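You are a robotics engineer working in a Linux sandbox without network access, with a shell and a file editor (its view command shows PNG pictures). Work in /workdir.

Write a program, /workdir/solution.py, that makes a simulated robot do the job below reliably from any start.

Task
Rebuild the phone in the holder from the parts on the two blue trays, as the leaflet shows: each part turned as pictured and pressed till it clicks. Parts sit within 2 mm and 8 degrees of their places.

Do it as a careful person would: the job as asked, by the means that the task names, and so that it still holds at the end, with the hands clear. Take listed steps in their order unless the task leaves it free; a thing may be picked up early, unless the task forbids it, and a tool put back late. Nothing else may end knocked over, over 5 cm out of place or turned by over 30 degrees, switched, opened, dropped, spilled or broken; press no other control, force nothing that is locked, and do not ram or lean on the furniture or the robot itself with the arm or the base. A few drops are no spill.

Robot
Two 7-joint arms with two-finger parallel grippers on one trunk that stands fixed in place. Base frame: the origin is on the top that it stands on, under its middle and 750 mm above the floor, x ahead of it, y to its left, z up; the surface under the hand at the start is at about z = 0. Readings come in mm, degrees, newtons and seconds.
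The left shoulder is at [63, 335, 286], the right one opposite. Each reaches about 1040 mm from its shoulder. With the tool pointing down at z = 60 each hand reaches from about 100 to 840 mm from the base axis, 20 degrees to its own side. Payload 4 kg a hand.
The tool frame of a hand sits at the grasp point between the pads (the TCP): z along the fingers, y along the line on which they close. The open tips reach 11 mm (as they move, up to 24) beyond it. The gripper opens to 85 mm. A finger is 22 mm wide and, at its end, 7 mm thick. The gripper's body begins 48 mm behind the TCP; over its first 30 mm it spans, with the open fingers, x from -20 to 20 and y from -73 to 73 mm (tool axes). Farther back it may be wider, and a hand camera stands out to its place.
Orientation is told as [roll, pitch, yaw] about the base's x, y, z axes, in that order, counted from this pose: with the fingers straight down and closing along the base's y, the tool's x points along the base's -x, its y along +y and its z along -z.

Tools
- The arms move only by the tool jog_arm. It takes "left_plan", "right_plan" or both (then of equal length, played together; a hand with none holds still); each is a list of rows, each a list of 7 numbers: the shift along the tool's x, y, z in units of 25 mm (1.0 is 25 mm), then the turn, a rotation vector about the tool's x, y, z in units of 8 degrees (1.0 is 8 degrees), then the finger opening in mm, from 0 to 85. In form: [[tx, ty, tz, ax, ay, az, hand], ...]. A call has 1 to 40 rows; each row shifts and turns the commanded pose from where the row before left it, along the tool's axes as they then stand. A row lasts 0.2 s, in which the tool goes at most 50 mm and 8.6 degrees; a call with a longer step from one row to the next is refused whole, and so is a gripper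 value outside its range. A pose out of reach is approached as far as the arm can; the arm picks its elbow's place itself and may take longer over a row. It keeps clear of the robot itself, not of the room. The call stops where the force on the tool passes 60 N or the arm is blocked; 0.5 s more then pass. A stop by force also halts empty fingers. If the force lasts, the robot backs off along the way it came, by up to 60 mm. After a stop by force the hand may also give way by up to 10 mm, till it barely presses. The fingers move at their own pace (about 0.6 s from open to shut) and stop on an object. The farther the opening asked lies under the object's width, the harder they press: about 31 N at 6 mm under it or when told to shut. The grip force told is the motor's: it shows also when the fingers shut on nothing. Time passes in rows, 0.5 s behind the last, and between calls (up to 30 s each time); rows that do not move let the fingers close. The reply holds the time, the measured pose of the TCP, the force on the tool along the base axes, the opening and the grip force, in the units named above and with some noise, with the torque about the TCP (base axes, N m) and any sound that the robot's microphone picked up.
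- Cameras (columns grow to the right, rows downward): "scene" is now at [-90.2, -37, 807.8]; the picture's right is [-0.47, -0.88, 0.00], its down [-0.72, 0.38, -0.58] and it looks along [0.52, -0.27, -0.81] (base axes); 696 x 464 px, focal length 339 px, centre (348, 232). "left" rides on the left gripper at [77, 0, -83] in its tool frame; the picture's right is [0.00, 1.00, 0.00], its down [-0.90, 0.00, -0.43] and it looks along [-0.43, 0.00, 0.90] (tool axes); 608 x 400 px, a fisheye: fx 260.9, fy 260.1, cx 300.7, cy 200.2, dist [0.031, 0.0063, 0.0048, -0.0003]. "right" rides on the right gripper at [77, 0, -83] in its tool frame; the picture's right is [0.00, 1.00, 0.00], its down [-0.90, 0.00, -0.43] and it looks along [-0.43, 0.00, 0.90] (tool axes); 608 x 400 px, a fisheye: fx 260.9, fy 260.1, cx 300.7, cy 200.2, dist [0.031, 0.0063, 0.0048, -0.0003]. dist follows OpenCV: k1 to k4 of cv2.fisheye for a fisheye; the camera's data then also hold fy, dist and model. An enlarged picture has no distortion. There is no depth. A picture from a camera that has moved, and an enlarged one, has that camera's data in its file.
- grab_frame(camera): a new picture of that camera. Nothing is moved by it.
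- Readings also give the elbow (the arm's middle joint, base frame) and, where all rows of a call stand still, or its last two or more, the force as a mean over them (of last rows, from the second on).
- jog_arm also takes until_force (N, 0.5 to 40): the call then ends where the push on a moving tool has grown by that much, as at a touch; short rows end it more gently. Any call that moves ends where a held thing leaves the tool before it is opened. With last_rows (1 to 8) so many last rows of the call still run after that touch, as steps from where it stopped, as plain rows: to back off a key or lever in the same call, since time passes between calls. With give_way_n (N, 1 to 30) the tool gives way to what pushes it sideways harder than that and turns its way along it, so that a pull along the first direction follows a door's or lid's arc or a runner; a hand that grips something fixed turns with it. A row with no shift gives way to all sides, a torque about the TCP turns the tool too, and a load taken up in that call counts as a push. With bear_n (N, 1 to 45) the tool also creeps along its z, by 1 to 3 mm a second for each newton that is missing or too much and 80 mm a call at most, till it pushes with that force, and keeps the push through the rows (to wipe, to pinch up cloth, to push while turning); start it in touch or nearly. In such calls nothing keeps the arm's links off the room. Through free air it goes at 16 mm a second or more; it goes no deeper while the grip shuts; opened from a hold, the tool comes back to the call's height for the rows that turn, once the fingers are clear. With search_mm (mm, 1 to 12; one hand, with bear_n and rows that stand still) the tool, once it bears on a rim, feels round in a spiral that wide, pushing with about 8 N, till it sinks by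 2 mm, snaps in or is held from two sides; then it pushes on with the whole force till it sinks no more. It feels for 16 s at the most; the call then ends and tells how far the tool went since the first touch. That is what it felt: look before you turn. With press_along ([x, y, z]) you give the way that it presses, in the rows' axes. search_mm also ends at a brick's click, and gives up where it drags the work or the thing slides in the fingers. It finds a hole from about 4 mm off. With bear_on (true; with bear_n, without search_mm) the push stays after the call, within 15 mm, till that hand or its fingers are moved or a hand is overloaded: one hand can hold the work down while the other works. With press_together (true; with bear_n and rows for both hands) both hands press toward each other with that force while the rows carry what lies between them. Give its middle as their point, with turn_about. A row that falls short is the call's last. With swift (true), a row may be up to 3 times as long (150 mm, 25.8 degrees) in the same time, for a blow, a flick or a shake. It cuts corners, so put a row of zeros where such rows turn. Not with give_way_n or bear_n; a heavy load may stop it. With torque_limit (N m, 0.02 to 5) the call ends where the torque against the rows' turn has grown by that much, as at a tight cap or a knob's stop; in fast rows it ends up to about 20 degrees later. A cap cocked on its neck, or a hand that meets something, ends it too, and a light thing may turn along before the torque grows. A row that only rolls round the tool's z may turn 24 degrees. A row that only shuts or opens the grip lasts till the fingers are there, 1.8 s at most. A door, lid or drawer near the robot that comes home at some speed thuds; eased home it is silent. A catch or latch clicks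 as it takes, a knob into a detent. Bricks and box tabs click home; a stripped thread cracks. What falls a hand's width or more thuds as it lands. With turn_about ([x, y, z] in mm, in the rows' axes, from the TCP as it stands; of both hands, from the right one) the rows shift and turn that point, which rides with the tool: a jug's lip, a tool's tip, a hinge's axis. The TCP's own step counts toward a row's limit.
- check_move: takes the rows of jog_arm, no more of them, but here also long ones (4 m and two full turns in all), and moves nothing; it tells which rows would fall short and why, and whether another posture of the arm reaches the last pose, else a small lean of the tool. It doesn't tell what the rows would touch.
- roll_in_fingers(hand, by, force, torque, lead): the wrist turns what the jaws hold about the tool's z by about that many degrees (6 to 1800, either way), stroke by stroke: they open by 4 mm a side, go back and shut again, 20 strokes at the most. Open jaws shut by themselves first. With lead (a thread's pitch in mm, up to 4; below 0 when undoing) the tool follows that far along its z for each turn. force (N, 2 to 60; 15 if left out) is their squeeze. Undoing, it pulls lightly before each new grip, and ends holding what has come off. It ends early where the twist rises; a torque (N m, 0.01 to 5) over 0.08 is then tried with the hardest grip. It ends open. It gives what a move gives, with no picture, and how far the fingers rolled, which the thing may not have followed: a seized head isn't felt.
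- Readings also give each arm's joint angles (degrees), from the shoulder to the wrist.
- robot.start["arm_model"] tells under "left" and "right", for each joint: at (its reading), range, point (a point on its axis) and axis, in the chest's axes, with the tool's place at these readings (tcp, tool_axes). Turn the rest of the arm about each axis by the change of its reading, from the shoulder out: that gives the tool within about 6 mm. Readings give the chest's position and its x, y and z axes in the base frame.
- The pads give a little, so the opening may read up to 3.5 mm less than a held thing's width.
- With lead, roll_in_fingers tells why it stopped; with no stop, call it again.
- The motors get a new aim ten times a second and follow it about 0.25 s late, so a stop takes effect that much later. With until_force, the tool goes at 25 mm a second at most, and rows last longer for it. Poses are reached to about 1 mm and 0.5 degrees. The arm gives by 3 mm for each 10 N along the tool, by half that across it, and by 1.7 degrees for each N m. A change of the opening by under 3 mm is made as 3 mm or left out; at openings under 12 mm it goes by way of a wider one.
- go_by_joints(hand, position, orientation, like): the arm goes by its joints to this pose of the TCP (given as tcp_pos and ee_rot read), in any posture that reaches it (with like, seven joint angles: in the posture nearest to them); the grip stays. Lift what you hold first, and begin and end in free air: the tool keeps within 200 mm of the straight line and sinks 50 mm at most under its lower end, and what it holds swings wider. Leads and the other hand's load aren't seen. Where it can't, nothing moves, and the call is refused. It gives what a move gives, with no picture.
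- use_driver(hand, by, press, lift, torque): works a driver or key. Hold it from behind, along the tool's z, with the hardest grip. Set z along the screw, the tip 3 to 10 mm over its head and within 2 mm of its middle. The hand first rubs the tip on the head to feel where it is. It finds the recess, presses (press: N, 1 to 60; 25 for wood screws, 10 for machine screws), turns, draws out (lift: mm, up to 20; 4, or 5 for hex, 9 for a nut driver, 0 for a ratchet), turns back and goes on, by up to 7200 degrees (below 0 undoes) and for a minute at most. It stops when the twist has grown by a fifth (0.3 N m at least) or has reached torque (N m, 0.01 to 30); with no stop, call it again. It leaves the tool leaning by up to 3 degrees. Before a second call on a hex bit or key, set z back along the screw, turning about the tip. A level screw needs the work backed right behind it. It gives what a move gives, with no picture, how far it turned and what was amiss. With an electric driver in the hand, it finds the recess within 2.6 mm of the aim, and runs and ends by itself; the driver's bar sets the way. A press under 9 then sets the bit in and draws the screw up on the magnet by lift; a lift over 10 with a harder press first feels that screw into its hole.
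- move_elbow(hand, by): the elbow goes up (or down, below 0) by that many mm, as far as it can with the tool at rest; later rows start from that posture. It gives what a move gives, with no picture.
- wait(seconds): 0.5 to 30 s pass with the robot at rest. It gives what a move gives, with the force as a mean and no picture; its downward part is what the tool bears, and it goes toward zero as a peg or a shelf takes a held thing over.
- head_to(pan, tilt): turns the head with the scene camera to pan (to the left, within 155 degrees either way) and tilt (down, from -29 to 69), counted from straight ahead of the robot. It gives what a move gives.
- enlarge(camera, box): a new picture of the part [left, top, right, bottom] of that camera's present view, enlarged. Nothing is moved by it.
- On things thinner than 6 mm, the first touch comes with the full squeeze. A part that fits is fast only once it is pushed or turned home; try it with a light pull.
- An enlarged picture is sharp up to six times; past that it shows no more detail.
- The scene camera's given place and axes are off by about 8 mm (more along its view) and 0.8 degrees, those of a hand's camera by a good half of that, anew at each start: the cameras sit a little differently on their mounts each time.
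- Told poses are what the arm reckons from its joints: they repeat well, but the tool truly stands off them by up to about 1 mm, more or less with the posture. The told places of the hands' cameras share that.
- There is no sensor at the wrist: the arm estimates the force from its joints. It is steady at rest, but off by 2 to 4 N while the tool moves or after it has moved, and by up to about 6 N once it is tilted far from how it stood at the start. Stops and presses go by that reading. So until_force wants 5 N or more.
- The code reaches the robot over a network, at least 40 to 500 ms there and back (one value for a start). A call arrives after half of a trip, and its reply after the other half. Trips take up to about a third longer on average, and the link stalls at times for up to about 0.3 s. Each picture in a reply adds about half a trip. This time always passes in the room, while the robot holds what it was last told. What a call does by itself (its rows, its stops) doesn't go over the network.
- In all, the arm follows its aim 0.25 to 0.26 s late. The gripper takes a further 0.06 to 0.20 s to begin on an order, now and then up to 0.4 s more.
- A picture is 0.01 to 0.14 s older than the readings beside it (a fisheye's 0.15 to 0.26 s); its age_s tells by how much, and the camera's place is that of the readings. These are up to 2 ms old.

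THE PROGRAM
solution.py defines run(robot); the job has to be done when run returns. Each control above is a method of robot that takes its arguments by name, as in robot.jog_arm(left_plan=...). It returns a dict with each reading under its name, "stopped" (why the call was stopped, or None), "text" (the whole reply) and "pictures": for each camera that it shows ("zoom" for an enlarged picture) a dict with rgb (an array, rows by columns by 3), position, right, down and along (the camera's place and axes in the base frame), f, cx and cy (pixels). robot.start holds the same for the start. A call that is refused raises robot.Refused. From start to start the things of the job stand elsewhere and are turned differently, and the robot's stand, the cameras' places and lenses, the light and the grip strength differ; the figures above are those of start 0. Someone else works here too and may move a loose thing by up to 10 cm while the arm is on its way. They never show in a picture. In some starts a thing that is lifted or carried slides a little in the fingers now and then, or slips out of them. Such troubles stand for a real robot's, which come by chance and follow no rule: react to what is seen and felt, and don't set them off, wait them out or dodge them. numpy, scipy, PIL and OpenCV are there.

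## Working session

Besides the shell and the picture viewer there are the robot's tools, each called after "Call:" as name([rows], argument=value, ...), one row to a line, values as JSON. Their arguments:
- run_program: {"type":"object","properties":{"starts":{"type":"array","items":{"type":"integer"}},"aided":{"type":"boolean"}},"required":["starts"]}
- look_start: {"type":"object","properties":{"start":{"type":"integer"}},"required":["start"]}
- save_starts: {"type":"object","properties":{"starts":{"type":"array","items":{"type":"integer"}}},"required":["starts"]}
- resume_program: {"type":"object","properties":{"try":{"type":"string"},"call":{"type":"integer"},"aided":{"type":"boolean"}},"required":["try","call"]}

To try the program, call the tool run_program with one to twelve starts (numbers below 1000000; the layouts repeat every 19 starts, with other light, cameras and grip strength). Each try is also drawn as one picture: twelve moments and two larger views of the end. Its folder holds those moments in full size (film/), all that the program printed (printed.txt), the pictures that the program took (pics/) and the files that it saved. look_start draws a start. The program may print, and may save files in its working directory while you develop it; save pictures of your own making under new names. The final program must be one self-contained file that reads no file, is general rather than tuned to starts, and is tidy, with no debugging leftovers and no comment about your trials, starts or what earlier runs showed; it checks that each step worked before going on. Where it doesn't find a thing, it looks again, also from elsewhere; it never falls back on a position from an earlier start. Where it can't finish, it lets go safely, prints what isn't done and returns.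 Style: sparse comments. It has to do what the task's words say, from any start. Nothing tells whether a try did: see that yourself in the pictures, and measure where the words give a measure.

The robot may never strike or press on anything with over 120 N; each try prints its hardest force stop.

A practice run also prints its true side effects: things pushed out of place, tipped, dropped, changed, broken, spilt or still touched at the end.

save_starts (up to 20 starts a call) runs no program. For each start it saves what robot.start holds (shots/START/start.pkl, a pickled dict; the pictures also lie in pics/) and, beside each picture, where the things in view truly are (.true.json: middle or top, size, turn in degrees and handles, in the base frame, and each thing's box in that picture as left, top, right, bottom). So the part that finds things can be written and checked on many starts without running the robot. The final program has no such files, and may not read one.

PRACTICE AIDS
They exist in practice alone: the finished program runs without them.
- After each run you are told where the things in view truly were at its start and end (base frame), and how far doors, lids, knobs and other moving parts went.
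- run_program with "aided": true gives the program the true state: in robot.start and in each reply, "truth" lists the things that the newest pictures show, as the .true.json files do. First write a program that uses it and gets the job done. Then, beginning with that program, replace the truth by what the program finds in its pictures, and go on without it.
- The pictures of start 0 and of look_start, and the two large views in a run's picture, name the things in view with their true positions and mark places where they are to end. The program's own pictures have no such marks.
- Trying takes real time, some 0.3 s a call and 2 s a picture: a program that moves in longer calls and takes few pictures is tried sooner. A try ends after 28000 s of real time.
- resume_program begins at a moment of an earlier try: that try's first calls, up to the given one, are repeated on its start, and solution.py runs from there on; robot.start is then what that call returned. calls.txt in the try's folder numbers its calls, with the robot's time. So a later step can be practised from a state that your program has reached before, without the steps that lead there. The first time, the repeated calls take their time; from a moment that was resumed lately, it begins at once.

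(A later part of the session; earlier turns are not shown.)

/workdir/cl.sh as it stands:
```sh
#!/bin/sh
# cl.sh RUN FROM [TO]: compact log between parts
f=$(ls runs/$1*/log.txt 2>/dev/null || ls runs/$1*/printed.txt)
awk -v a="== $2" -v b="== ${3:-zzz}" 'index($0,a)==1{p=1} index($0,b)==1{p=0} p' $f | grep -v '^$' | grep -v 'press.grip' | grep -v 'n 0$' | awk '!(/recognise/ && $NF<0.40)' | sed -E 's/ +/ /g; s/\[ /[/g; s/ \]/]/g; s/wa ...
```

```bash
cd /workdir && cat src/d_arm.py
```

```text
# Moving

DOWN = np.diag([-1.0, 1.0, -1.0])
PAD = 11.0      # half a finger's width
ROOM = 118.0    # kept between the arms' middle lines
WRIST = (0, 0, -300)
MAST = np.linspace([-20, 0, 0], [-50, 0, 800], 16)
JOINT_MARGINS = np.array([[8, 8, 8, 18, 8, 8, 8], [-8, -8, -8, -1.2, -8, -8, -8]])
LANDING = np.diag(np.repeat([0.3, 0.15], 3) ** 2)


class Trouble(Exception):
    """A step went wrong and may be tried again."""


class Short(Trouble):
    """The arm ended short of its aim."""


class Lost(Exception):
    """The job can't go on."""


def tip_length(opening):
    """The fingertips swing on an arc, so their reach beyond the TCP changes with the opening."""
    return np.sqrt(57.5 ** 2 - (opening / 2 - 5.5) ** 2) - 33.1


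def tool_at(tips, opening):
    return tips @ pose((0, 0, -tip_length(opening)))


def backed(tool, height):
    """The tool moved up by that much, but not across its fingers."""
    up = np.array([0, 0, 1]) - tool[2, 1] * tool[:3, 1]
    return pose(up / up[2] * height) @ tool


class Chain:
    """An arm's kinematics, from the robot's own model."""

    def __init__(self, start, side):
        model = start["arm_model"][side]
        chest = pose(start["chest position"], square_up(np.array(start["chest axes"]).T))
        self.at = np.array(model["at"])
        self.limits = np.array(model["range"]).T + JOINT_MARGINS
        self.points = apply(chest, model["point"])
        self.axes = np.array(model["axis"]) @ chest[:3, :3].T
        self.axes /= np.linalg.norm(self.axes, axis=1, keepdims=True)
        self.tool = chest @ pose(model["tcp"], square_up(np.array(model["tool_axes"]).T))
        self.shoulder = self.points[1]

    def forward(self, joints):
        carried, points, axes = np.eye(4), [], []
        for point, axis, change in zip(self.points, self.axes, joints - self.at):
            points.append(apply(carried, point))
            axes.append(carried[:3, :3] @ axis)
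            spin = turn(axis * change)
            carried = carried @ pose(point - spin @ point, spin)
        return carried @ self.tool, np.array(points), np.array(axes)

    def follow(self, joints, target, free=np.ones(7), rounds=3):
        """The nearest joint angles for the target, or None."""
        for _ in range(rounds + 1):
            tool, points, axes = self.forward(joints)
            spin = cv2.Rodrigues(target[:3, :3] @ tool[:3, :3].T)[0].ravel()
            miss = np.r_[(target[:3, 3] - tool[:3, 3]) / 300, spin]
            if np.abs(miss).max() < 2e-3:
                return joints
            jacobian = np.c_[np.cross(axes, tool[:3, 3] - points) / 300, axes].T * free
            step = np.degrees(jacobian.T @ np.linalg.solve(jacobian @ jacobian.T + 1e-5 * np.eye(6), miss))
            joints = joints + step * min(1, 30 / np.abs(step).max())
        return None

    def posture(self, target):
        """Joint angles with the elbow straight up, or None."""
        joints = np.array([0.0, 35, 0, 100, 0, 45, 0])
        wrist, elbow = apply(target, WRIST) - self.shoulder, self.forward(joints)[1][3] - self.shoulder
        joints[0] = wrapped(bearing(wrist) - bearing(elbow)) * self.axes[0, 2]
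        joints[6] = difference(self.forward(joints)[0], target)[5]
        joints = self.follow(joints, target, np.array([1, 1, 0, 1, 1, 1, 1]), 20)
        return None if joints is None else wrapped(joints)

    def allows(self, joints):
        return joints is not None and (joints > self.limits[0]).all() and (joints < self.limits[1]).all()

    def skeleton(self, joints):
        tool, points, _ = self.forward(joints)
        corners = [points[1] * [1, 1, 0], points[1], points[3], points[5], apply(tool, [0, 0, -60])]
        return np.vstack([np.linspace(a, b, 8) for a, b in zip(corners, corners[1:])] + [apply(tool, [55, 0, -90])])

    def staging(self, place):
        """A pose well above this one, where the arm is free to turn."""
        wrist = (apply(place, WRIST) - self.shoulder)[:2]
        radius = np.linalg.norm(wrist)
        return pose((*wrist * (np.clip(radius, 250, 640) / radius - 1), max(0, 170 - place[2, 3]))) @ place

    def between(self, a, b, step=45, swing=8):
        """Poses along the way from a to b, bent round the shoulder."""
        ends = [p[:3, 3] - self.shoulder for p in (a, b)]
        first, last = (np.array([np.hypot(*end[:2]), bearing(end), end[2]]) for end in ends)
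        spin = difference(a, b)[3:]
        length = np.linalg.norm((last - first) * [1, np.radians(max(first[0], last[0])), 1])
        count = max(1, int(np.ceil(max(length / step, np.linalg.norm(spin) / swing))))
        poses = []
        for t in np.arange(1, count + 1) / count:
            radius, angle, height = first + t * (last - first)
            poses.append(pose(self.shoulder + turn([0, 0, angle]) @ [radius, 0, height], a[:3, :3] @ turn(t * spin)))
        return poses


class Arm:
    def __init__(self, robot, side):
        self.robot, self.side = robot, side
        self.outward = 1 if side == "left" else -1
        self.chain = Chain(robot.start, side)
        self.reply = robot.start
        self.opening = 85.0
        self.lookout = self.rest = self.tcp
        self.start_afresh()
        self.neighbour, self.front = None, np.inf
        self.levels = []
        self.clicked = self.calibrated = False
        self.whole = View(robot.grab_frame(camera=side)["pictures"][side])
        self.mount = inverse(self.tcp) @ self.whole.camera

    def reading(self, name):
        return np.array(self.reply[f"{self.side}_{name}"], float)

    @property
    def tcp(self):
        axes = Rotation.from_euler("xyz", self.reading("ee_rot"), degrees=True).as_matrix()
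        return pose(self.reading("tcp_pos"), axes @ DOWN)

    @property
    def tips(self):
        return self.tcp @ pose((0, 0, tip_length(self.width)))

    @property
    def width(self):
        return float(self.reading("gripper_width"))

    @property
    def gripping(self):
        return self.opening > 0 and self.reading("gripper_force") > 5

    def reaches(self, targets, joints=None):
        """Whether the arm gets through the targets, clear of the other arm, the wall and the leaflet."""
        here, joints = (self.aim, self.reading("joint angles")) if joints is None else (targets[0], joints)
        lane = max(self.outward * self.chain.shoulder[1] + 15, self.outward * self.rest[1, 3] + 80)
        for target in targets:
            if np.linalg.norm(difference(here, target)[3:]) > 135:
                return False
            for step in self.chain.between(here, target, 70, 15):
                joints = self.chain.follow(joints, step)
                if not self.chain.allows(joints):
                    return False
                skeleton = self.chain.skeleton(joints)
                x, y, z = skeleton.T
                if ((self.outward * y[:20]).max() > lane or cdist(skeleton, self.neighbour).min() < ROOM
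                        or ((x - 0.4 * z > self.front) & (z < 330)).any()):
                    return False
            here = target
        return True

    def start_afresh(self):
        """Rows count from the robot's commanded pose, which isn't told: sent is its estimate, spread the doubt."""
        self.aim = self.sent = self.tcp
        self.spread = LANDING

    def play(self, poses, **options):
        """Runs through the poses, one a row, and tells why it stopped, if it did."""
        for first in range(0, len(poses), 40):
            path = [self.sent] + poses[first:first + 40]
            rows = [[*map(float, difference(a, b) / np.repeat([25, 8], 3)), float(self.opening)]
                    for a, b in zip(path, path[1:])]
            self.reply = self.robot.jog_arm(**{f"{self.side}_plan": rows}, **options)
            back = inverse(path[-1]) @ self.sent
            carry = np.kron(np.eye(2), back[:3, :3])
            carry[:3, 3:] = np.radians(np.cross(back[:3, 3], back[:3, :3].T).T)
            self.spread = carry @ self.spread @ carry.T + LANDING / 30
            self.aim = self.sent = path[-1]
            self.clicked |= any(word in self.reply["text"] for word in ("snap", "click"))
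            if self.reply["stopped"]:
                return self.reply["stopped"]
        return None

    def go(self, *targets, step=45, swing=8):
        poses = [self.aim]
        for target in targets:
            poses += self.chain.between(poses[-1], target, step, swing)
        stopped = self.play(poses[1:] + poses[-1:])
        miss = difference(self.sent, self.tcp)
        if stopped or np.linalg.norm(miss[:3]) > 6:
            self.start_afresh()
            raise Trouble(stopped) if stopped else Short(f"the {self.side} arm fell short")
        gain = self.spread @ np.linalg.inv(self.spread + LANDING)
        self.sent = nudged(self.sent, gain @ np.clip(miss, -1.5, 1.5))
        self.spread = self.spread - gain @ self.spread

    def settle(self, target, leeway, tries=12):
        """Each move ends a little off, so hop back until the readings are within leeway, in the tool's axes."""
        self.go(target)
        for attempt in range(tries):
            if (np.abs(difference(target, self.tcp)[:3]) <= np.array(leeway) * (1 + attempt / tries)).all():
                return
            self.go(raised(target, 2.5), target)

    def assume(self, joints):
        """Goes by the joints to this posture; tells whether there was a way."""
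        target = self.chain.forward(joints)[0]
        turned = Rotation.from_matrix(target[:3, :3] @ DOWN).as_euler("xyz", degrees=True)
        try:
            self.reply = self.robot.go_by_joints(hand=self.side, position=target[:3, 3].tolist(),
                                                 orientation=turned.tolist(), like=joints.tolist())
        except self.robot.Refused:
            return False
        self.start_afresh()
        if self.reply["stopped"]:
            raise Trouble(self.reply["stopped"])
        return True

    def swing_to(self, target):
        """A shoulder that is turned backward first draws the elbow in, lest it sweep along the wall."""
        joints, posture = self.reading("joint angles"), self.chain.posture(target)
        if abs(joints[0]) > 90 and joints[1] < -15:
            self.assume(joints * [1, 0.3, 1, 1, 1, 1, 1])
        return posture is not None and self.assume(posture)

    def rise(self, *targets, step=45):
        """Gets up into free air, where it doesn't matter if it falls a little short."""
        with suppress(Trouble):
            self.go(*targets, step=step)

    def travel(self, targets):
        """Goes to the first target, changing posture if the later ones need that; tells whether there was a way."""
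        high = [self.chain.staging(targets[0])] if self.aim[2, 3] > 150 else []
        if not self.reaches(high + targets):
            self.rise(self.chain.staging(self.aim))
            if not self.swing_to(self.chain.staging(targets[0])):
                return False
            high = []
        try:
            self.go(*high, targets[0])
        except Short:
            return False
        return True

    def retire(self, place):
        if np.linalg.norm(self.aim[:3, 3] - place[:3, 3]) > 10:
            if self.aim[2, 3] < 150:
                self.rise(at_height(self.aim, max(self.aim[2, 3], 70)), self.chain.staging(self.aim))
            if self.reaches([place]):
                self.go(place)
            elif not self.swing_to(place):
                self.rise(self.chain.staging(levelled(self.aim, 250) @ pose(axes=turn([180, 0, 0]))))
                if not self.swing_to(place):
                    raise Trouble(f"the {self.side} arm finds no way back")

    def grip(self, opening):
        self.opening = float(np.clip(opening, 0, 85))
        self.play([self.sent] * 2)

    def lower(self, depth, force, briskly=0.0):
        """Goes down until the push has grown by force; tells whether it did."""
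        top = self.aim
        drops = np.r_[np.arange(briskly, 0, -4)[::-1], np.arange(max(briskly, 0) + 1, depth + 1)]
        stopped = self.play([backed(top, -drop) for drop in drops], until_force=force)
        if stopped:
            self.aim = self.sent = backed(top, self.tcp[2, 3] - top[2, 3])
        return bool(stopped)

    def look(self, point, reach):
        """An enlarged picture of all within reach of point."""
        whole, camera = self.whole, self.tcp @ self.mount
        middle = whole.project(point, camera)
        half = np.clip(whole.focal[0] * np.arctan(reach / np.linalg.norm(point - camera[:3, 3])), 50, 195)
        middle = np.clip(middle, half, whole.size - half)
        box = np.rint(np.r_[middle - half, middle + half]).astype(int).tolist()
        screen = Shape(fingers(self.width), 30), self.tips @ pose(axes=DOWN), 0.8
        return View(self.robot.enlarge(camera=self.side, box=box)["pictures"]["zoom"], camera, [screen])

    def calibrate(self):
        """Finds how the camera sits on its mount from where it sees the open fingers."""
        self.grip(85)
        pads, frame = Shape(PADS, 0.5), pose((0, 0, tip_length(85)), np.roll(np.eye(3), 1, axis=0))
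        view = self.look((self.tcp @ frame)[:3, 3], 68)
        view.camera, view.screens = inverse(frame) @ self.mount, ()
        guesses = [candidates([view], pads, np.array([0, 0, z]), 25, [np.eye(3)], cell=0.5)[0]
                   for z in np.arange(-15, 15, 0.75)]
        guesses.sort(key=lambda guess: -guess[0])
        seen = max((fit([view], pads, place, [5, 5, 5, 0.4, 0.4, 0.4], 1) for _, place in guesses[:4]), key=share)
        if seen.share < 0.72:
            raise Trouble(f"the {self.side} camera doesn't see its fingers")
        self.mount, self.calibrated = frame @ inverse(seen.place) @ view.camera, True
```

```bash
cd /workdir && cat runs/053_start1908/printed.txt | head -30; cat runs/053_start1915/printed.txt | head -30; ./cl.sh 053_start1908 "teal" | head -120
```

```text
main board: stopped in row 4 (right hand): the held thing left the too
teal back cover: stopped in row 25 (left hand): the held thing left th
teal back cover: the teal back cover meets nothing at its place; tryin
The phone is rebuilt.
times [70, 104, 139, 247, 287, 321, 357, 405, 440, 481, 524, 565, 606, 767]
charging board: the charging board isn't seen in the fingers; trying a
The phone is rebuilt.
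times [77, 114, 154, 194, 228, 342, 380, 416, 456, 505, 549, 583, 632, 675]
== teal back cover
 grasp ('left', 0, 0, 0, 0, True, 'teal back cover') ov 3.30 [72. 54. -1. 64. 2. 62. -69.] 0.3s
 v75 locate d [-0.01 0.28 -1.18 0.14 0.14 0.55] z 11.82 s0.81 m 0.87 n 874
624 l take.lower tips [241.26 -261.7 4.38] w 67.0 0.0 STOP 
 v76 take d [-0.26 -0.84 0.94 -0.07 0.04 -0.19] z 12.95 s0.70 m 0.71 n 874
628 l take.grip tips [239.83 -261.33 12.86] w 59.9 20.4 
635 l lay.go tips [299.8 49.4 32.73] w 58.5 2.2 STOP ['stopped in row 25 (left hand): the held thing left the tool']
teal back cover: stopped in row 25 (left hand): the held thing left the tool; trying again
636 l let_go.grip tips [299.4 49.4 33.99] w 63.3 0.0 
 OFF False [0.14 0.31 -0.15] level -1.3
SEARCH
 v77 survey d [-0.45 0.29 -0.15 0.34 -0.05 -0.04] z -0.15 s0.80 m 0.54 n 553
 v77 survey d [0.88 0.33 -2.22 -0.11 0.44 -0.26] z -2.22 s0.86 m 0.69 n 415
 v77 ph d [0.03 -0.02 -0.16 0.02 -0.18 0.02] z -1.05 s0.45 m 0.32 n 8382
 INSPECT [299.44 49.4] v77 0.57 s0 [302. 21. 16.] t20 | 0.20 s0 [302. 19. 22.] t5 | 0.03 s180 [302. 21. 13.] t19 25.6s
 FOUND s0 [302.14 21.14 16.36] yaw -92.8 tilt 20.3
 grasp ('left', 0, 0, -10, 0, False, 'teal back cover') ov 1.99 [56. 44. 1. 92. 4. 66. -57.] 6.5s
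677 l take.lower tips [297.76 19.86 17.76] w 65.5 0.2 STOP 
 v79 take d [-0.63 -0.29 1.02 0.22 0.53 0.11] z 15.72 s0.59 m 0.54 n 874
684 l take.grip tips [296.76 20.65 17.65] w 59.9 20.8 
695 l lay.lower tips [236.01 -262.29 12.33] w 59.9 20.2 
teal back cover: the teal back cover meets nothing at its place; trying again
697 l let_go.lower tips [236.08 -262.46 12.33] w 59.9 20.4 STOP 
698 l let_go.grip tips [236.41 -261.98 12.43] w 65.1 0.0 
 not located [239.78 -262.63 8.9] yaw -94.7 tilt 0.0
SEARCH
 v80 survey d [-1.26 0.76 -0.4 0.1 0.08 0.3] z -0.40 s0.49 m 0.38 n 1405
 INSPECT [239.78 -262.63] v80 0.75 s0 [242. -263. 12.] t2 | 0.27 s0 [241. -264. 19.] t13 | 0.12 s180 [242. -264. 10.] t7 24.7s
 FOUND s0 [241.66 -262.78 13.] yaw -95.2 tilt 0.0
 grasp ('left', 0, 0, 0, 0, True, 'teal back cover') ov 3.30 [73. 54. -0. 63. 0. 62. -68.] 0.1s
734 l take.lower tips [241.83 -263.47 4.76] w 67.3 0.0 STOP 
 v82 take d [-0.07 0.01 -0.07 0.03 -0.04 -0.08] z 12.24 s0.72 m 0.74 n 874
739 l take.grip tips [241.67 -263.39 12.76] w 59.9 19.8 
 v83 lay d [-0.01 -0.61 0.21 -0.18 -2.02 -0.07] z 32.31 s0.66 m 0.66 n 771
 v83 ph d [0.24 -0.14 0.67 -0.68 0.1 0.22] z -0.14 s0.72 m 0.37 n 706
 v84 lay d [-0.06 -0.54 0.25 -0.18 -1.99 -0.13] z 26.45 s0.66 m 0.67 n 772
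 v84 ph d [0.23 -0.06 0.7 -0.63 0.14 0.22] z -0.11 s0.66 m 0.34 n 670
752 l lay.lower tips [298.93 49.77 20.26] w 59.9 20.4 STOP 
753 l lay.grip tips [298.73 49.97 20.87] w 64.0 0.1 
 v85 locate d [-0.26 0.23 -1.11 0.12 -0.17 0.58] z 18.68 s0.63 m 0.45 n 874
 v85 ph d [-0.01 -0.03 -0.02 0.08 0.19 0.] z -0.83 s0.71 m 0.61 n 930
 v85 locate d [-0.01 -0.01 0. 0.01 -0.21 -0.01] z 18.68 s0.63 m 0.45 n 874
 v85 locate d [-0.1 -0.42 -1.09 0.13 -0.38 0.55] z 18.70 s0.63 m 0.46 n 874
 OFF True [-0.08 0.27 0.55] level -0.82
763 l press.lower tips [299.5 49.7 26.66] w 0.0 24.8 STOP 
766 l press.lower tips [299.7 49.4 25.06] w 0.0 24.9 STOP ['heard: snap']
The phone is rebuilt.
times [70, 104, 139, 247, 287, 321, 357, 405, 440, 481, 524, 565, 606, 767]
```

```bash
cd /workdir && ./cl.sh 053_start1915 "charging" "vibr" | head -70; python tmp/st.py 053 051 2>&1 | tail -40
```

```text
== charging board
 grasp ('left', 0, 0, 0, 0, True, 'charging board') ov 1.20 [67. 46. 0. 81. -1. 53. -77.] 0.4s
 v30 locate d [-0.09 1.01 0.28 0.34 0.14 1.16] z 13.28 s0.76 m 0.74 n 320
242 l take.lower tips [279.36 -178.51 4.91] w 38.0 0.1 STOP 
 v31 take d [0.05 -0.47 0.44 -0.04 0.19 -0.06] z 12.88 s0.80 m 0.78 n 320
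249 l take.grip tips [278.27 -177.74 10.52] w 30.4 17.5 
 v32 lay d [-0.65 0.1 -0.72 0.54 0.19 -0.87] z 31.61 s0.23 m 0.10 n 232
charging board: the charging board isn't seen in the fingers; trying again
258 l let_go.lower tips [249.3 -339.7 19.42] w 29.1 18.2 STOP 
259 l let_go.grip tips [249.3 -339.7 19.76] w 34.0 0.1 
 OFF False [0.05 0.42 -0.02] level -0.64
SEARCH
 v33 survey d [0.61 0.02 0.63 0.15 -0.1 -0.18] z 0.63 s0.65 m 0.54 n 209
 v33 survey d [0.42 -0.83 -0.36 -0.02 -0.02 -0.07] z -0.36 s0.86 m 0.43 n 54
 v33 ph d [0.09 -0.16 0.18 -0.07 -0.32 -0.01] z -0.39 s0.59 m 0.53 n 3582
 INSPECT [249.02 -339.6] v33 0.44 s0 [248. -340. 19.] t6 | 0.43 s0 [248. -340. 19.] t6 | 0.25 s0 [248. -342. 15.] t20 48.3s
 v35 survey d [-0.49 -0.12 -0.1 0.06 -0.07 0.] z -0.10 s0.70 m 0.54 n 204
 v35 survey d [0.46 -0.53 -1.35 -0.05 -0.11 -0.15] z -1.35 s0.89 m 0.45 n 57
 v35 ph d [-0.03 0.28 -0.32 0.13 -0.22 -0.05] z -0.89 s0.60 m 0.50 n 3560
 INSPECT [247.79 -340.39] v35 0.50 s0 [248. -340. 19.] t4 | 0.46 s0 [248. -340. 19.] t4 | 0.16 s0 [249. -343. 17.] t17 41.1s
 FOUND s0 [247.69 -340.42 18.7] yaw -89.0 tilt 4.1
340 l press.lower tips [247.94 -339.57 18.76] w 0.0 27.7 ['heard: snap']
== loudspeaker
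 grasp ('left', 1, 1, 2, 0, True, 'loudspeaker') ov 1.70 [64. 52. -8. 68. 7. 59. 7.] 0.3s
 v37 locate d [0.18 -0.23 1.02 0.07 0.1 0.88] z 14.02 s0.96 m 1.12 n 276
351 l take.lower tips [290.04 -240.14 5.38] w 24.0 0.1 STOP 
 v38 take d [-0.11 -0. 0.19 0.07 0.67 0.03] z 12.87 s0.96 m 1.14 n 276
357 l take.grip tips [290.21 -240.4 13.8] w 17.2 18.0 
 v39 lay d [0.36 0.03 0.55 0.93 -0.57 -0.15] z 32.82 s0.93 m 1.06 n 205
 v39 ph d [-0.39 -0.01 -0.15 -0.19 0.53 0.13] z -0.60 s0.62 m 0.57 n 831
 v40 lay d [0.38 0.04 0.6 1.14 -0.75 -0.09] z 25.37 s0.94 m 1.09 n 206
 v40 ph d [-0.46 0.06 -0.38 -0.32 0.32 0.35] z -0.83 s0.62 m 0.55 n 774
368 l lay.lower tips [248.21 -369.05 19.6] w 17.2 18.5 STOP 
369 l lay.grip tips [248.11 -368.94 19.54] w 21.2 0.0 
 v41 locate d [0.22 0.21 0.51 -0.02 0.29 1.37] z 18.66 s0.80 m 0.84 n 276
 v41 ph d [0.63 -0.32 0.76 -0.69 -0.56 0.2] z 0.32 s0.59 m 0.54 n 1156
 v41 locate d [-0.11 0. -0.16 -0.08 0.44 0.02] z 18.50 s0.81 m 0.84 n 276
 v41 locate d [-0.13 0.01 0.22 -0.09 0.83 1.21] z 18.37 s0.80 m 0.84 n 276
 OFF True [-0.12 0.01 1.24] level -0.45
379 l press.lower tips [248.32 -372.74 22.68] w 0.0 28.3 STOP ['heard: snap']
Traceback (most recent call last):
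  File "/workdir/tmp/st.py", line 23, in <module>
    print(f"{k[:9]:9} n{len(d['n'])} max{np.abs(o).max(0)} mean{o.mean(0)} slides{sum(d['slide'])} press{max(d['press'])} lower{np.mean(d['lower']):.1f} search{sum(np.array(d['search'])>0)} shares",*[min(d[w]) for w in ('locate','take','lay')],'ph',np.min(d['ph'],0),'w',g[:,0].min(),g[:,0].max(),'f',g[:,1].min())
                                                                                                                                                                                                                                                         ~~~~~~^^^^^^^^^^^
ValueError: setting an array element with a sequence. The requested array has an inhomogeneous shape after 1 dimensions. The detected shape was (22,) + inhomogeneous part.
```

```bash
cd /workdir && cat src/a_geom.py src/b_model.py
```

```text
"""Rebuilds the phone in the holder from the parts on the two blue trays, in the leaflet's order."""
from collections import Counter
from contextlib import suppress
from dataclasses import dataclass
from itertools import product

import cv2
import numpy as np
from scipy.fft import irfft2, next_fast_len, rfft2
from scipy.spatial.distance import cdist
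from scipy.spatial.transform import Rotation


# Poses are 4 x 4 matrices, in millimetres and degrees.

def turn(vector):
    return cv2.Rodrigues(np.radians(np.asarray(vector, float)))[0]


def turn_of(matrix):
    return Rotation.from_matrix(matrix[:3, :3]).as_rotvec(degrees=True)


def pose(position=(0, 0, 0), axes=None, yaw=0.0):
    out = np.eye(4)
    out[:3, :3] = turn([0, 0, yaw]) if axes is None else axes
    out[:3, 3] = position
    return out


def inverse(a):
    return pose(-a[:3, :3].T @ a[:3, 3], a[:3, :3].T)


def apply(a, points):
    return np.asarray(points, float) @ a[:3, :3].T + a[:3, 3]


def nudged(a, step):
    """The pose shifted along and turned about its own axes."""
    return a @ pose(step[:3], turn(step[3:]))


def difference(a, b):
    d = inverse(a) @ b
    return np.r_[d[:3, 3], turn_of(d)]


def raised(a, height):
    return pose((0, 0, height)) @ a


def at_height(a, z):
    return raised(a, z - a[2, 3])


def bearing(vector):
    return float(np.degrees(np.arctan2(vector[1], vector[0])))


def yaw_of(a):
    return bearing(a[:2, 0])


def levelled(a, z=None):
    return pose((a[0, 3], a[1, 3], a[2, 3] if z is None else z), yaw=yaw_of(a))


def tilt_of(a):
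    return float(np.degrees(np.arccos(np.clip(abs(a[2, 2]), 0, 1))))


def wrapped(angle, period=360):
    return (angle + period / 2) % period - period / 2


def square_up(axes):
    u, _, v = np.linalg.svd(np.asarray(axes, float))
    return u @ v


def on_level(place, eye, z):
    """The pose moved along the line of sight to that height."""
    line = place[:3, 3] - eye
    return pose(line * (z - place[2, 3]) / line[2]) @ place


def turned_like(place, like, period):
    """Of the poses that look the same, the one that is turned most like the given one."""
    apart = yaw_of(inverse(place) @ like)
    return place @ pose(yaw=apart - wrapped(apart, period) if period else apart)
# The things, each as slabs of one colour: x to the phone's right, y to its top, z up from the foot.

def slab(x, y, w, h, corner, low, high=None, fillet=0.0):
    return x, y, w, h, corner, low, low if high is None else high, fillet


def disc(x, y, diameter, low, high=None, fillet=0.0):
    return slab(x, y, diameter, diameter, diameter / 2, low, high, fillet)


def rib(x0, y0, x1, y1):
    return slab((x0 + x1) / 2, (y0 + y1) / 2, x1 - x0 or 1.2, y1 - y0 or 1.2, 0, FLOOR, RIM, 0.9)


TRAY, FOOT, FLOOR, RIM = 5.4, 13.0, 17.6, 19.6     # heights: a tray, its pedestals, the phone's floor and its rim
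PROUD = 1.0     # how high a part stands over its seat till it is pressed
PLATE = slab(0, 0, 81.5, 166, 0.8, 11.8)
TABS = [slab(x, 0, 23, 20.4, 0, 0, 5.3) for x in (-52.5, 52.5)]
CLAMPS = [slab(0, y, 43.5, 15, 1, 12, 18, 0.55) for y in (-72.2, 72.2)]
SCREWS = [disc(x, y, 6.15, 20.25) for x in (-12, 12) for y in (-73, 73)]
RIBS = [
    rib(-24.5, 60.5, -2.5, 60.5), rib(1.5, 58.4, 11.5, 58.4), rib(15.5, 58.9, 23.5, 58.9),
    rib(1.5, 47.6, 11.5, 47.6), rib(15.5, 47.1, 23.5, 47.1),
    rib(-26.45, 47.5, -26.45, 58.5), rib(-0.5, 47.5, -0.5, 58.5), rib(13.5, 49, 13.5, 57), rib(25.45, 49, 25.45, 57),
    rib(-25, 45.45, 25, 45.45), rib(-26.95, 13.5, -26.95, 43.5), rib(26.95, 13.5, 26.95, 43.5),
    rib(-26.5, 11.45, 25.5, 11.45), rib(-14.45, -38.5, -14.45, 9.5), rib(-26.5, -16.55, -16.5, -16.55),
    rib(-26, -24.6, -17, -24.6), rib(-26, -37.5, -17, -37.5), rib(27.4, -38.5, 27.4, 9.5),
    rib(-24.5, -40.55, 25.5, -40.55), rib(-26.45, -57.5, -26.45, -42.5), rib(6, -57.5, 6, -42.5),
    rib(26.45, -57.5, 26.45, -42.5), rib(-24.5, -59.5, 4, -59.5), rib(8, -59.5, 24.5, -59.5)]
FRAME = [PLATE, slab(0, 0, 59, 127, 10.5, RIM), *CLAMPS, *SCREWS, *RIBS]
RELIEF = [slab(*PLATE[:5], 0, 11.8), slab(0, 0, 59, 127, 10.5, FLOOR), *TABS, *CLAMPS, *SCREWS, *RIBS,
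          *[s for side in (-1, 1) for s in (rib(side * 28.9, -56, side * 28.9, 56), disc(side * 53.7, 0, 10, 5.3, 8),
                                            rib(-22, side * 62.9, 22, side * 62.9))]]
SLABS = {
    "earpiece": [slab(0, 0, 11.95, 8.95, 1.3, 0.2, 4.55, 0.35), slab(0, 0, 9, 5.5, 1.1, 4.55)],
    "front camera": [slab(0, 0, 9.85, 9.85, 0.9, 0.2, 4.5, 0.3), slab(0, 0, 7.5, 7.5, 0.8, 4.6, 5.05),
                     disc(0, 0, 4.1, 5.25)],
    "rear camera": [slab(0, 0, 23.9, 12.8, 1.6, 0.2, 4.55, 0.35), slab(0, 0, 22.35, 11.35, 1.1, 4.85),
                    disc(-5.5, 0, 8.3, 6.35), disc(-5.5, 0, 6.55, 6.35), slab(6.5, 0, 7, 7, 0, 4.95),
                    disc(6.5, 0, 5.65, 5.75), disc(6.5, 0, 4.4, 5.75)],
    "main board": [slab(0, 0, 52, 32, 2.1, 1, 2.05, 0.1), slab(-10, 5, 24.8, 15.8, 1, 2.1),
                   slab(-10, 5, 22.85, 13.8, 0.4, 2.1), slab(12.9, 4, 14.9, 18, 0.5, 2.1, 3.25, 0.3),
                   slab(12.9, 4, 11.7, 14.1, 0, 3.35), disc(-23, 12.5, 3.9, 2.1), disc(23, -12.5, 3.9, 2.1)],
    "shield can": [slab(0, 0, 23.9, 14.9, 1.05, 0.1, 2.35, 0.3), slab(0, 0, 20, 11, 1.1, 2.45),
                   *[disc(x, y, 1, 2.45) for x in (-7, 7) for y in (-3, 3)]],
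    "charging board": [slab(0, 0, 30.4, 16.95, 1.55, 1, 2, 0.15), slab(10.4, -7.95, 9, 8, 1.2, 2.4, 5.1, 1.3),
                       disc(-7, -3.5, 4.05, 2, 3.1), slab(6.25, 4.85, 8.5, 0.6, 0, 2.05),
                       slab(6.25, 3.15, 8.5, 0.6, 0, 2.05)],
    "loudspeaker": [slab(0, 0, 18.4, 17, 2.1, 0.1, 5, 0.55), slab(0, -2, 13.9, 9.4, 1.1, 5.2),
                    slab(0, 6.2, 12, 2.5, 0, 5.15)],
    "vibration motor": [disc(0, 0, 10.95, 0.1, 3.95, 0.85), disc(0, 0, 8.5, 4.15)],
    "sim reader": [slab(0, 0, 11.9, 25.9, 0.8, 0.1, 2.5, 0.2), slab(0, 0, 11.25, 25.3, 0.7, 3.35),
                   *[slab(0, y, 7.1, 7.6, 0, 3.5) for y in (-6.3, 6.3)]],
    "slim battery": [slab(0, 0, 38.9, 49.5, 1.3, 0, 5.1, 0.5), slab(0, 23.15, 39, 3.1, 0, 5.1),
                     slab(14.1, -11.2, 9, 12, 0, 5.1), slab(-12, -17.6, 8, 8, 0, 5.1)],
    "flex strip": [slab(0, 0, 12.1, 57.5, 0, 3.08, 3.4), *[slab(0, y, 12.1, 5, 0, 3.45) for y in (-31.25, 31.25)]],
    "port bracket": [slab(0, 0, 29.9, 10.85, 1.6, 4, 5, 0.2), *[slab(x, 0, 6, 3, 0, 5.05) for x in (-7, 7)]],
    "board cover": [slab(0, 0, 51.1, 31.05, 1.7, 4, 5, 0.3), *[slab(x, 0, 16, 22, 0, 5.15) for x in (-12, 12)],
                    *[slab(x, 0, 10.1, 3.1, 0, 5.15) for x in (-12, 12)]],
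    "teal back cover": [slab(0, 0, 60.1, 127.8, 10.5, 0, 5.9, 2.65), slab(-12, 51, 24.6, 12.9, 5, 6.35),
                        disc(5.4, 51.1, 3.85, 6.3)],
}
LEGS = {
    "main board": [slab(0, 0, 49.6, 29.6, 0, 0, 1)],
    "charging board": [slab(0, 0, 28.8, 15.2, 0, 0, 1)],
    "flex strip": [slab(0, y, 12.6, 5, 0, 0, 3.1) for y in (-31.25, 31.25)],
    "port bracket": [slab(x, 0, 2, 10.85, 0, 0, 4) for x in (-14, 14)],
    "board cover": [slab(x, 0, 2, 31, 0, 0, 4) for x in (-24.5, 24.5)],
}
PALETTE = {"black": (15, 16, 16), "slate": (34, 36, 38), "silver": (75, 76, 70), "gold": (78, 64, 30),
           "red": (62, 18, 15), "pink": (73, 53, 41), "green": (20, 42, 25), "teal": (13, 56, 51),
           "yellow": (106, 82, 12), "orange": (88, 52, 21), "cream": (120, 115, 82), "olive": (40, 36, 25)}
COLOURS = {
    "earpiece": "silver black", "front camera": "gold black silver",
    "rear camera": "silver black silver black olive silver black",
    "main board": "black gold black silver pink gold gold", "shield can": "silver silver black black black black",
    "charging board": "green silver gold gold gold", "loudspeaker": "black slate red",
    "vibration motor": "red silver", "sim reader": "silver silver gold gold",
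    "slim battery": "silver yellow green slate", "flex strip": "orange silver silver",
    "port bracket": "silver black black", "board cover": "black slate slate gold gold",
    "teal back cover": "teal slate cream"}

# The finger pads, wide open, as the hand's camera sees them: x along the tool's y, y along its z.
PADS = [s for side in (-1, 1) for s in (slab(side * 46.35, -19.6, 6.7, 34.4, 0, -11, 11),
                                        slab(side * 47.15, -19.6, 5.1, 34.4, 0, 11.01))]


def fingers(opening):
    return [s for side in (-1, 1) for s in (slab(0, side * (opening / 2 + 3.6), 22, 7.2, 0, 2, 37.5),
                                            slab(0, side * (opening / 2 + 12), 13, 14, 0, 6, 60),
                                            slab(0, side * (opening / 2 + 12), 30, 22, 0, 34, 70))]


class Aspect:
    """A part with one of its faces up: turned by swing about its x or y axis. On its side, its foot is toward y."""

    def __init__(self, name, period, swing=0, axis=0):
        slabs, legs, colours = SLABS[name], LEGS.get(name, []), COLOURS[name].split()
        self.period, self.swing = 360 if swing == 90 else period, swing
        _, _, length, breadth, self.corner, *_ = slabs[0]
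        rim = max(high for _, _, w, h, _, _, high, _ in slabs if w > 0.93 * length and h > 0.93 * breadth)
        breadth = max([breadth] + [2 * abs(y) + h for _, y, _, h, *_ in legs])
        axes = turn([swing, 0, 0]) @ turn([0, 0, 180 + 90 * axis if swing == 90 else 0])
        *self.size, self.rim = np.abs(axes @ [length, breadth, rim])
        self.size = np.array(self.size)
        frame = pose([0, 0, self.rim / 2] - axes @ [0, 0, rim / 2], axes)
        colours += ["silver" if name == "port bracket" else "black"] * len(legs)
        self.whole = Shape(slabs + legs, 0.5, colours, True, frame)
        self.shape = self.whole if swing else Shape(slabs, 0.5, colours[:len(slabs)])
        self.top = self.rim if swing else float(self.shape.high.max())
        self.sole = np.array([(*xy, 0) for xy in product(*[np.linspace(-1, 1, 7) * (half - 0.3 * self.corner)
                                                            for half in self.size / 2])])

    def doubt(self, *spread):
        return [*spread[:5], spread[5] if self.period else 0.01]


@dataclass(eq=False)
class Part:
    name: str
    home: tuple     # its tray, and its pedestal's place there
    seat: tuple     # the middle of its foot in the phone
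    symmetry: int   # the turn after which it looks the same; 0 if round
    grips: tuple    # those with room in the phone: the axis along which the fingers close, the shift across
    bite: float     # the height of the fingertips over its foot
    button: tuple = (0, 0)
    proof: float = 0.55     # the merit that tells it from its empty seat, whose outline is much the same

    def __post_init__(self):
        self.aspect = Aspect(self.name, self.symmetry)
        sides = [axis for axis in (0, 1)[:1 + (self.symmetry >= 180)] if self.size[1 - axis] < 19]
        self.aspects = [self.aspect, Aspect(self.name, self.symmetry, 180),
                        *(Aspect(self.name, self.symmetry, 90, axis) for axis in sides)]
        under = SLABS[self.name][0][5]
        self.pedestal = slab(*self.home[1:], *0.7 * self.size, 0, TRAY, FOOT + (under if under > 2 else 0))
        self.place = None
        self.failures, self.taken_for = Counter(), []

    def __getattr__(self, name):
        """Its size and shape are those of the aspect that it shows now."""
        return getattr(self.aspect, name)

    def slabs_at(self, x, y, z):
        return [np.add(s, (x, y, 0, 0, 0, z, z, 0)) for s in SLABS[self.name]]

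    def spare_grips(self):
        """The ways to take it when it lies badly."""
        if self.swing == 90:
            return [(0, 0)]
        if not self.period:
            return self.grips
        if self.name == "flex strip":
            return [(0, side * shift) for side in (1, -1) for shift in (29, 32, 35)]
        grips = [(axis, shift) for axis in (0, 1) for shift in range(-48, 49, 4)
                 if self.size[axis] < 70 and abs(shift) <= self.size[1 - axis] / 2 - self.corner + 6]
        return [(axis, shift) for axis, shift in grips if self.name != "charging board" or axis == 0 or shift < -6]


def parts_in_order():
    return [
        Part("earpiece", (0, 0, 58), (6.5, 53, FLOOR), 180, ((1, 0),), 1.1),
        Part("front camera", (0, 60, 58), (19.5, 53, FLOOR), 90, ((1, 4.5),), 1.3),
        Part("rear camera", (0, -62, 58), (-13.5, 53, FLOOR), 360, ((1, 0),), 1.5),
        Part("main board", (1, -80, 42), (0, 28.5, FLOOR), 360, ((0, 0),), -1.3, (-2, 0)),
        Part("shield can", (0, -62, 2), (-10, 33.5, RIM), 180, ((0, 0), (1, 0)), -1.5),
        Part("charging board", (0, 0, 2), (-10.35, -50, FLOOR), 360, ((0, 0),), -1.3, (-2, 0), proof=0.46),
        Part("loudspeaker", (0, 60, 2), (16.15, -50, FLOOR), 360, ((1, 1.5),), 1.5),
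        Part("vibration motor", (0, 0, -54), (-21.5, -31, FLOOR), 0, ((0, 0),), 1.0),
        Part("sim reader", (0, -62, -54), (-21.5, -2.5, FLOOR), 180, ((0, 0),), 0.0),
        Part("slim battery", (1, -2.5, 48), (6.5, -14.5, FLOOR), 360, ((0, 3),), 2.0),
        Part("flex strip", (1, -2.5, -42), (-4, -15, RIM), 180, ((0, 29), (0, -29)), 0.3),
        Part("port bracket", (0, 60, -54), (-10.35, -48, RIM), 180, ((0, 0),), 1.7),
        Part("board cover", (1, -80, -42), (0, 28.5, RIM), 180, ((0, 0), (1, 0)), 1.7),
        Part("teal back cover", (1, 78, 4), (0, 0, RIM), 360, ((0, 0),), 0.5, proof=0.39)]


class Tray:
    def __init__(self, width, parts):
        self.parts = parts
        self.plate = slab(0, 0, width, 186, 8.5, 0, TRAY, 1.3)
        self.shape = Shape([self.plate] + [part.pedestal for part in parts], 1.5)
        self.place = None

    def home(self, part):
        return self.place @ pose((*part.home[1:], FOOT))

    def holds(self, part):
        return self.place is None or not part.swing and np.linalg.norm(difference(self.home(part), part.place)[:3]) < 4

    def laden(self):
        return [self.plate] + [s for part in self.parts for s in (
            part.pedestal, *(part.slabs_at(*part.home[1:], FOOT) if self.holds(part) else ()))]

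    def move(self, place):
        riders = [part for part in self.parts if self.holds(part)]
        self.place = levelled(place, 0)
        for part in riders:
            part.place = self.home(part)
```

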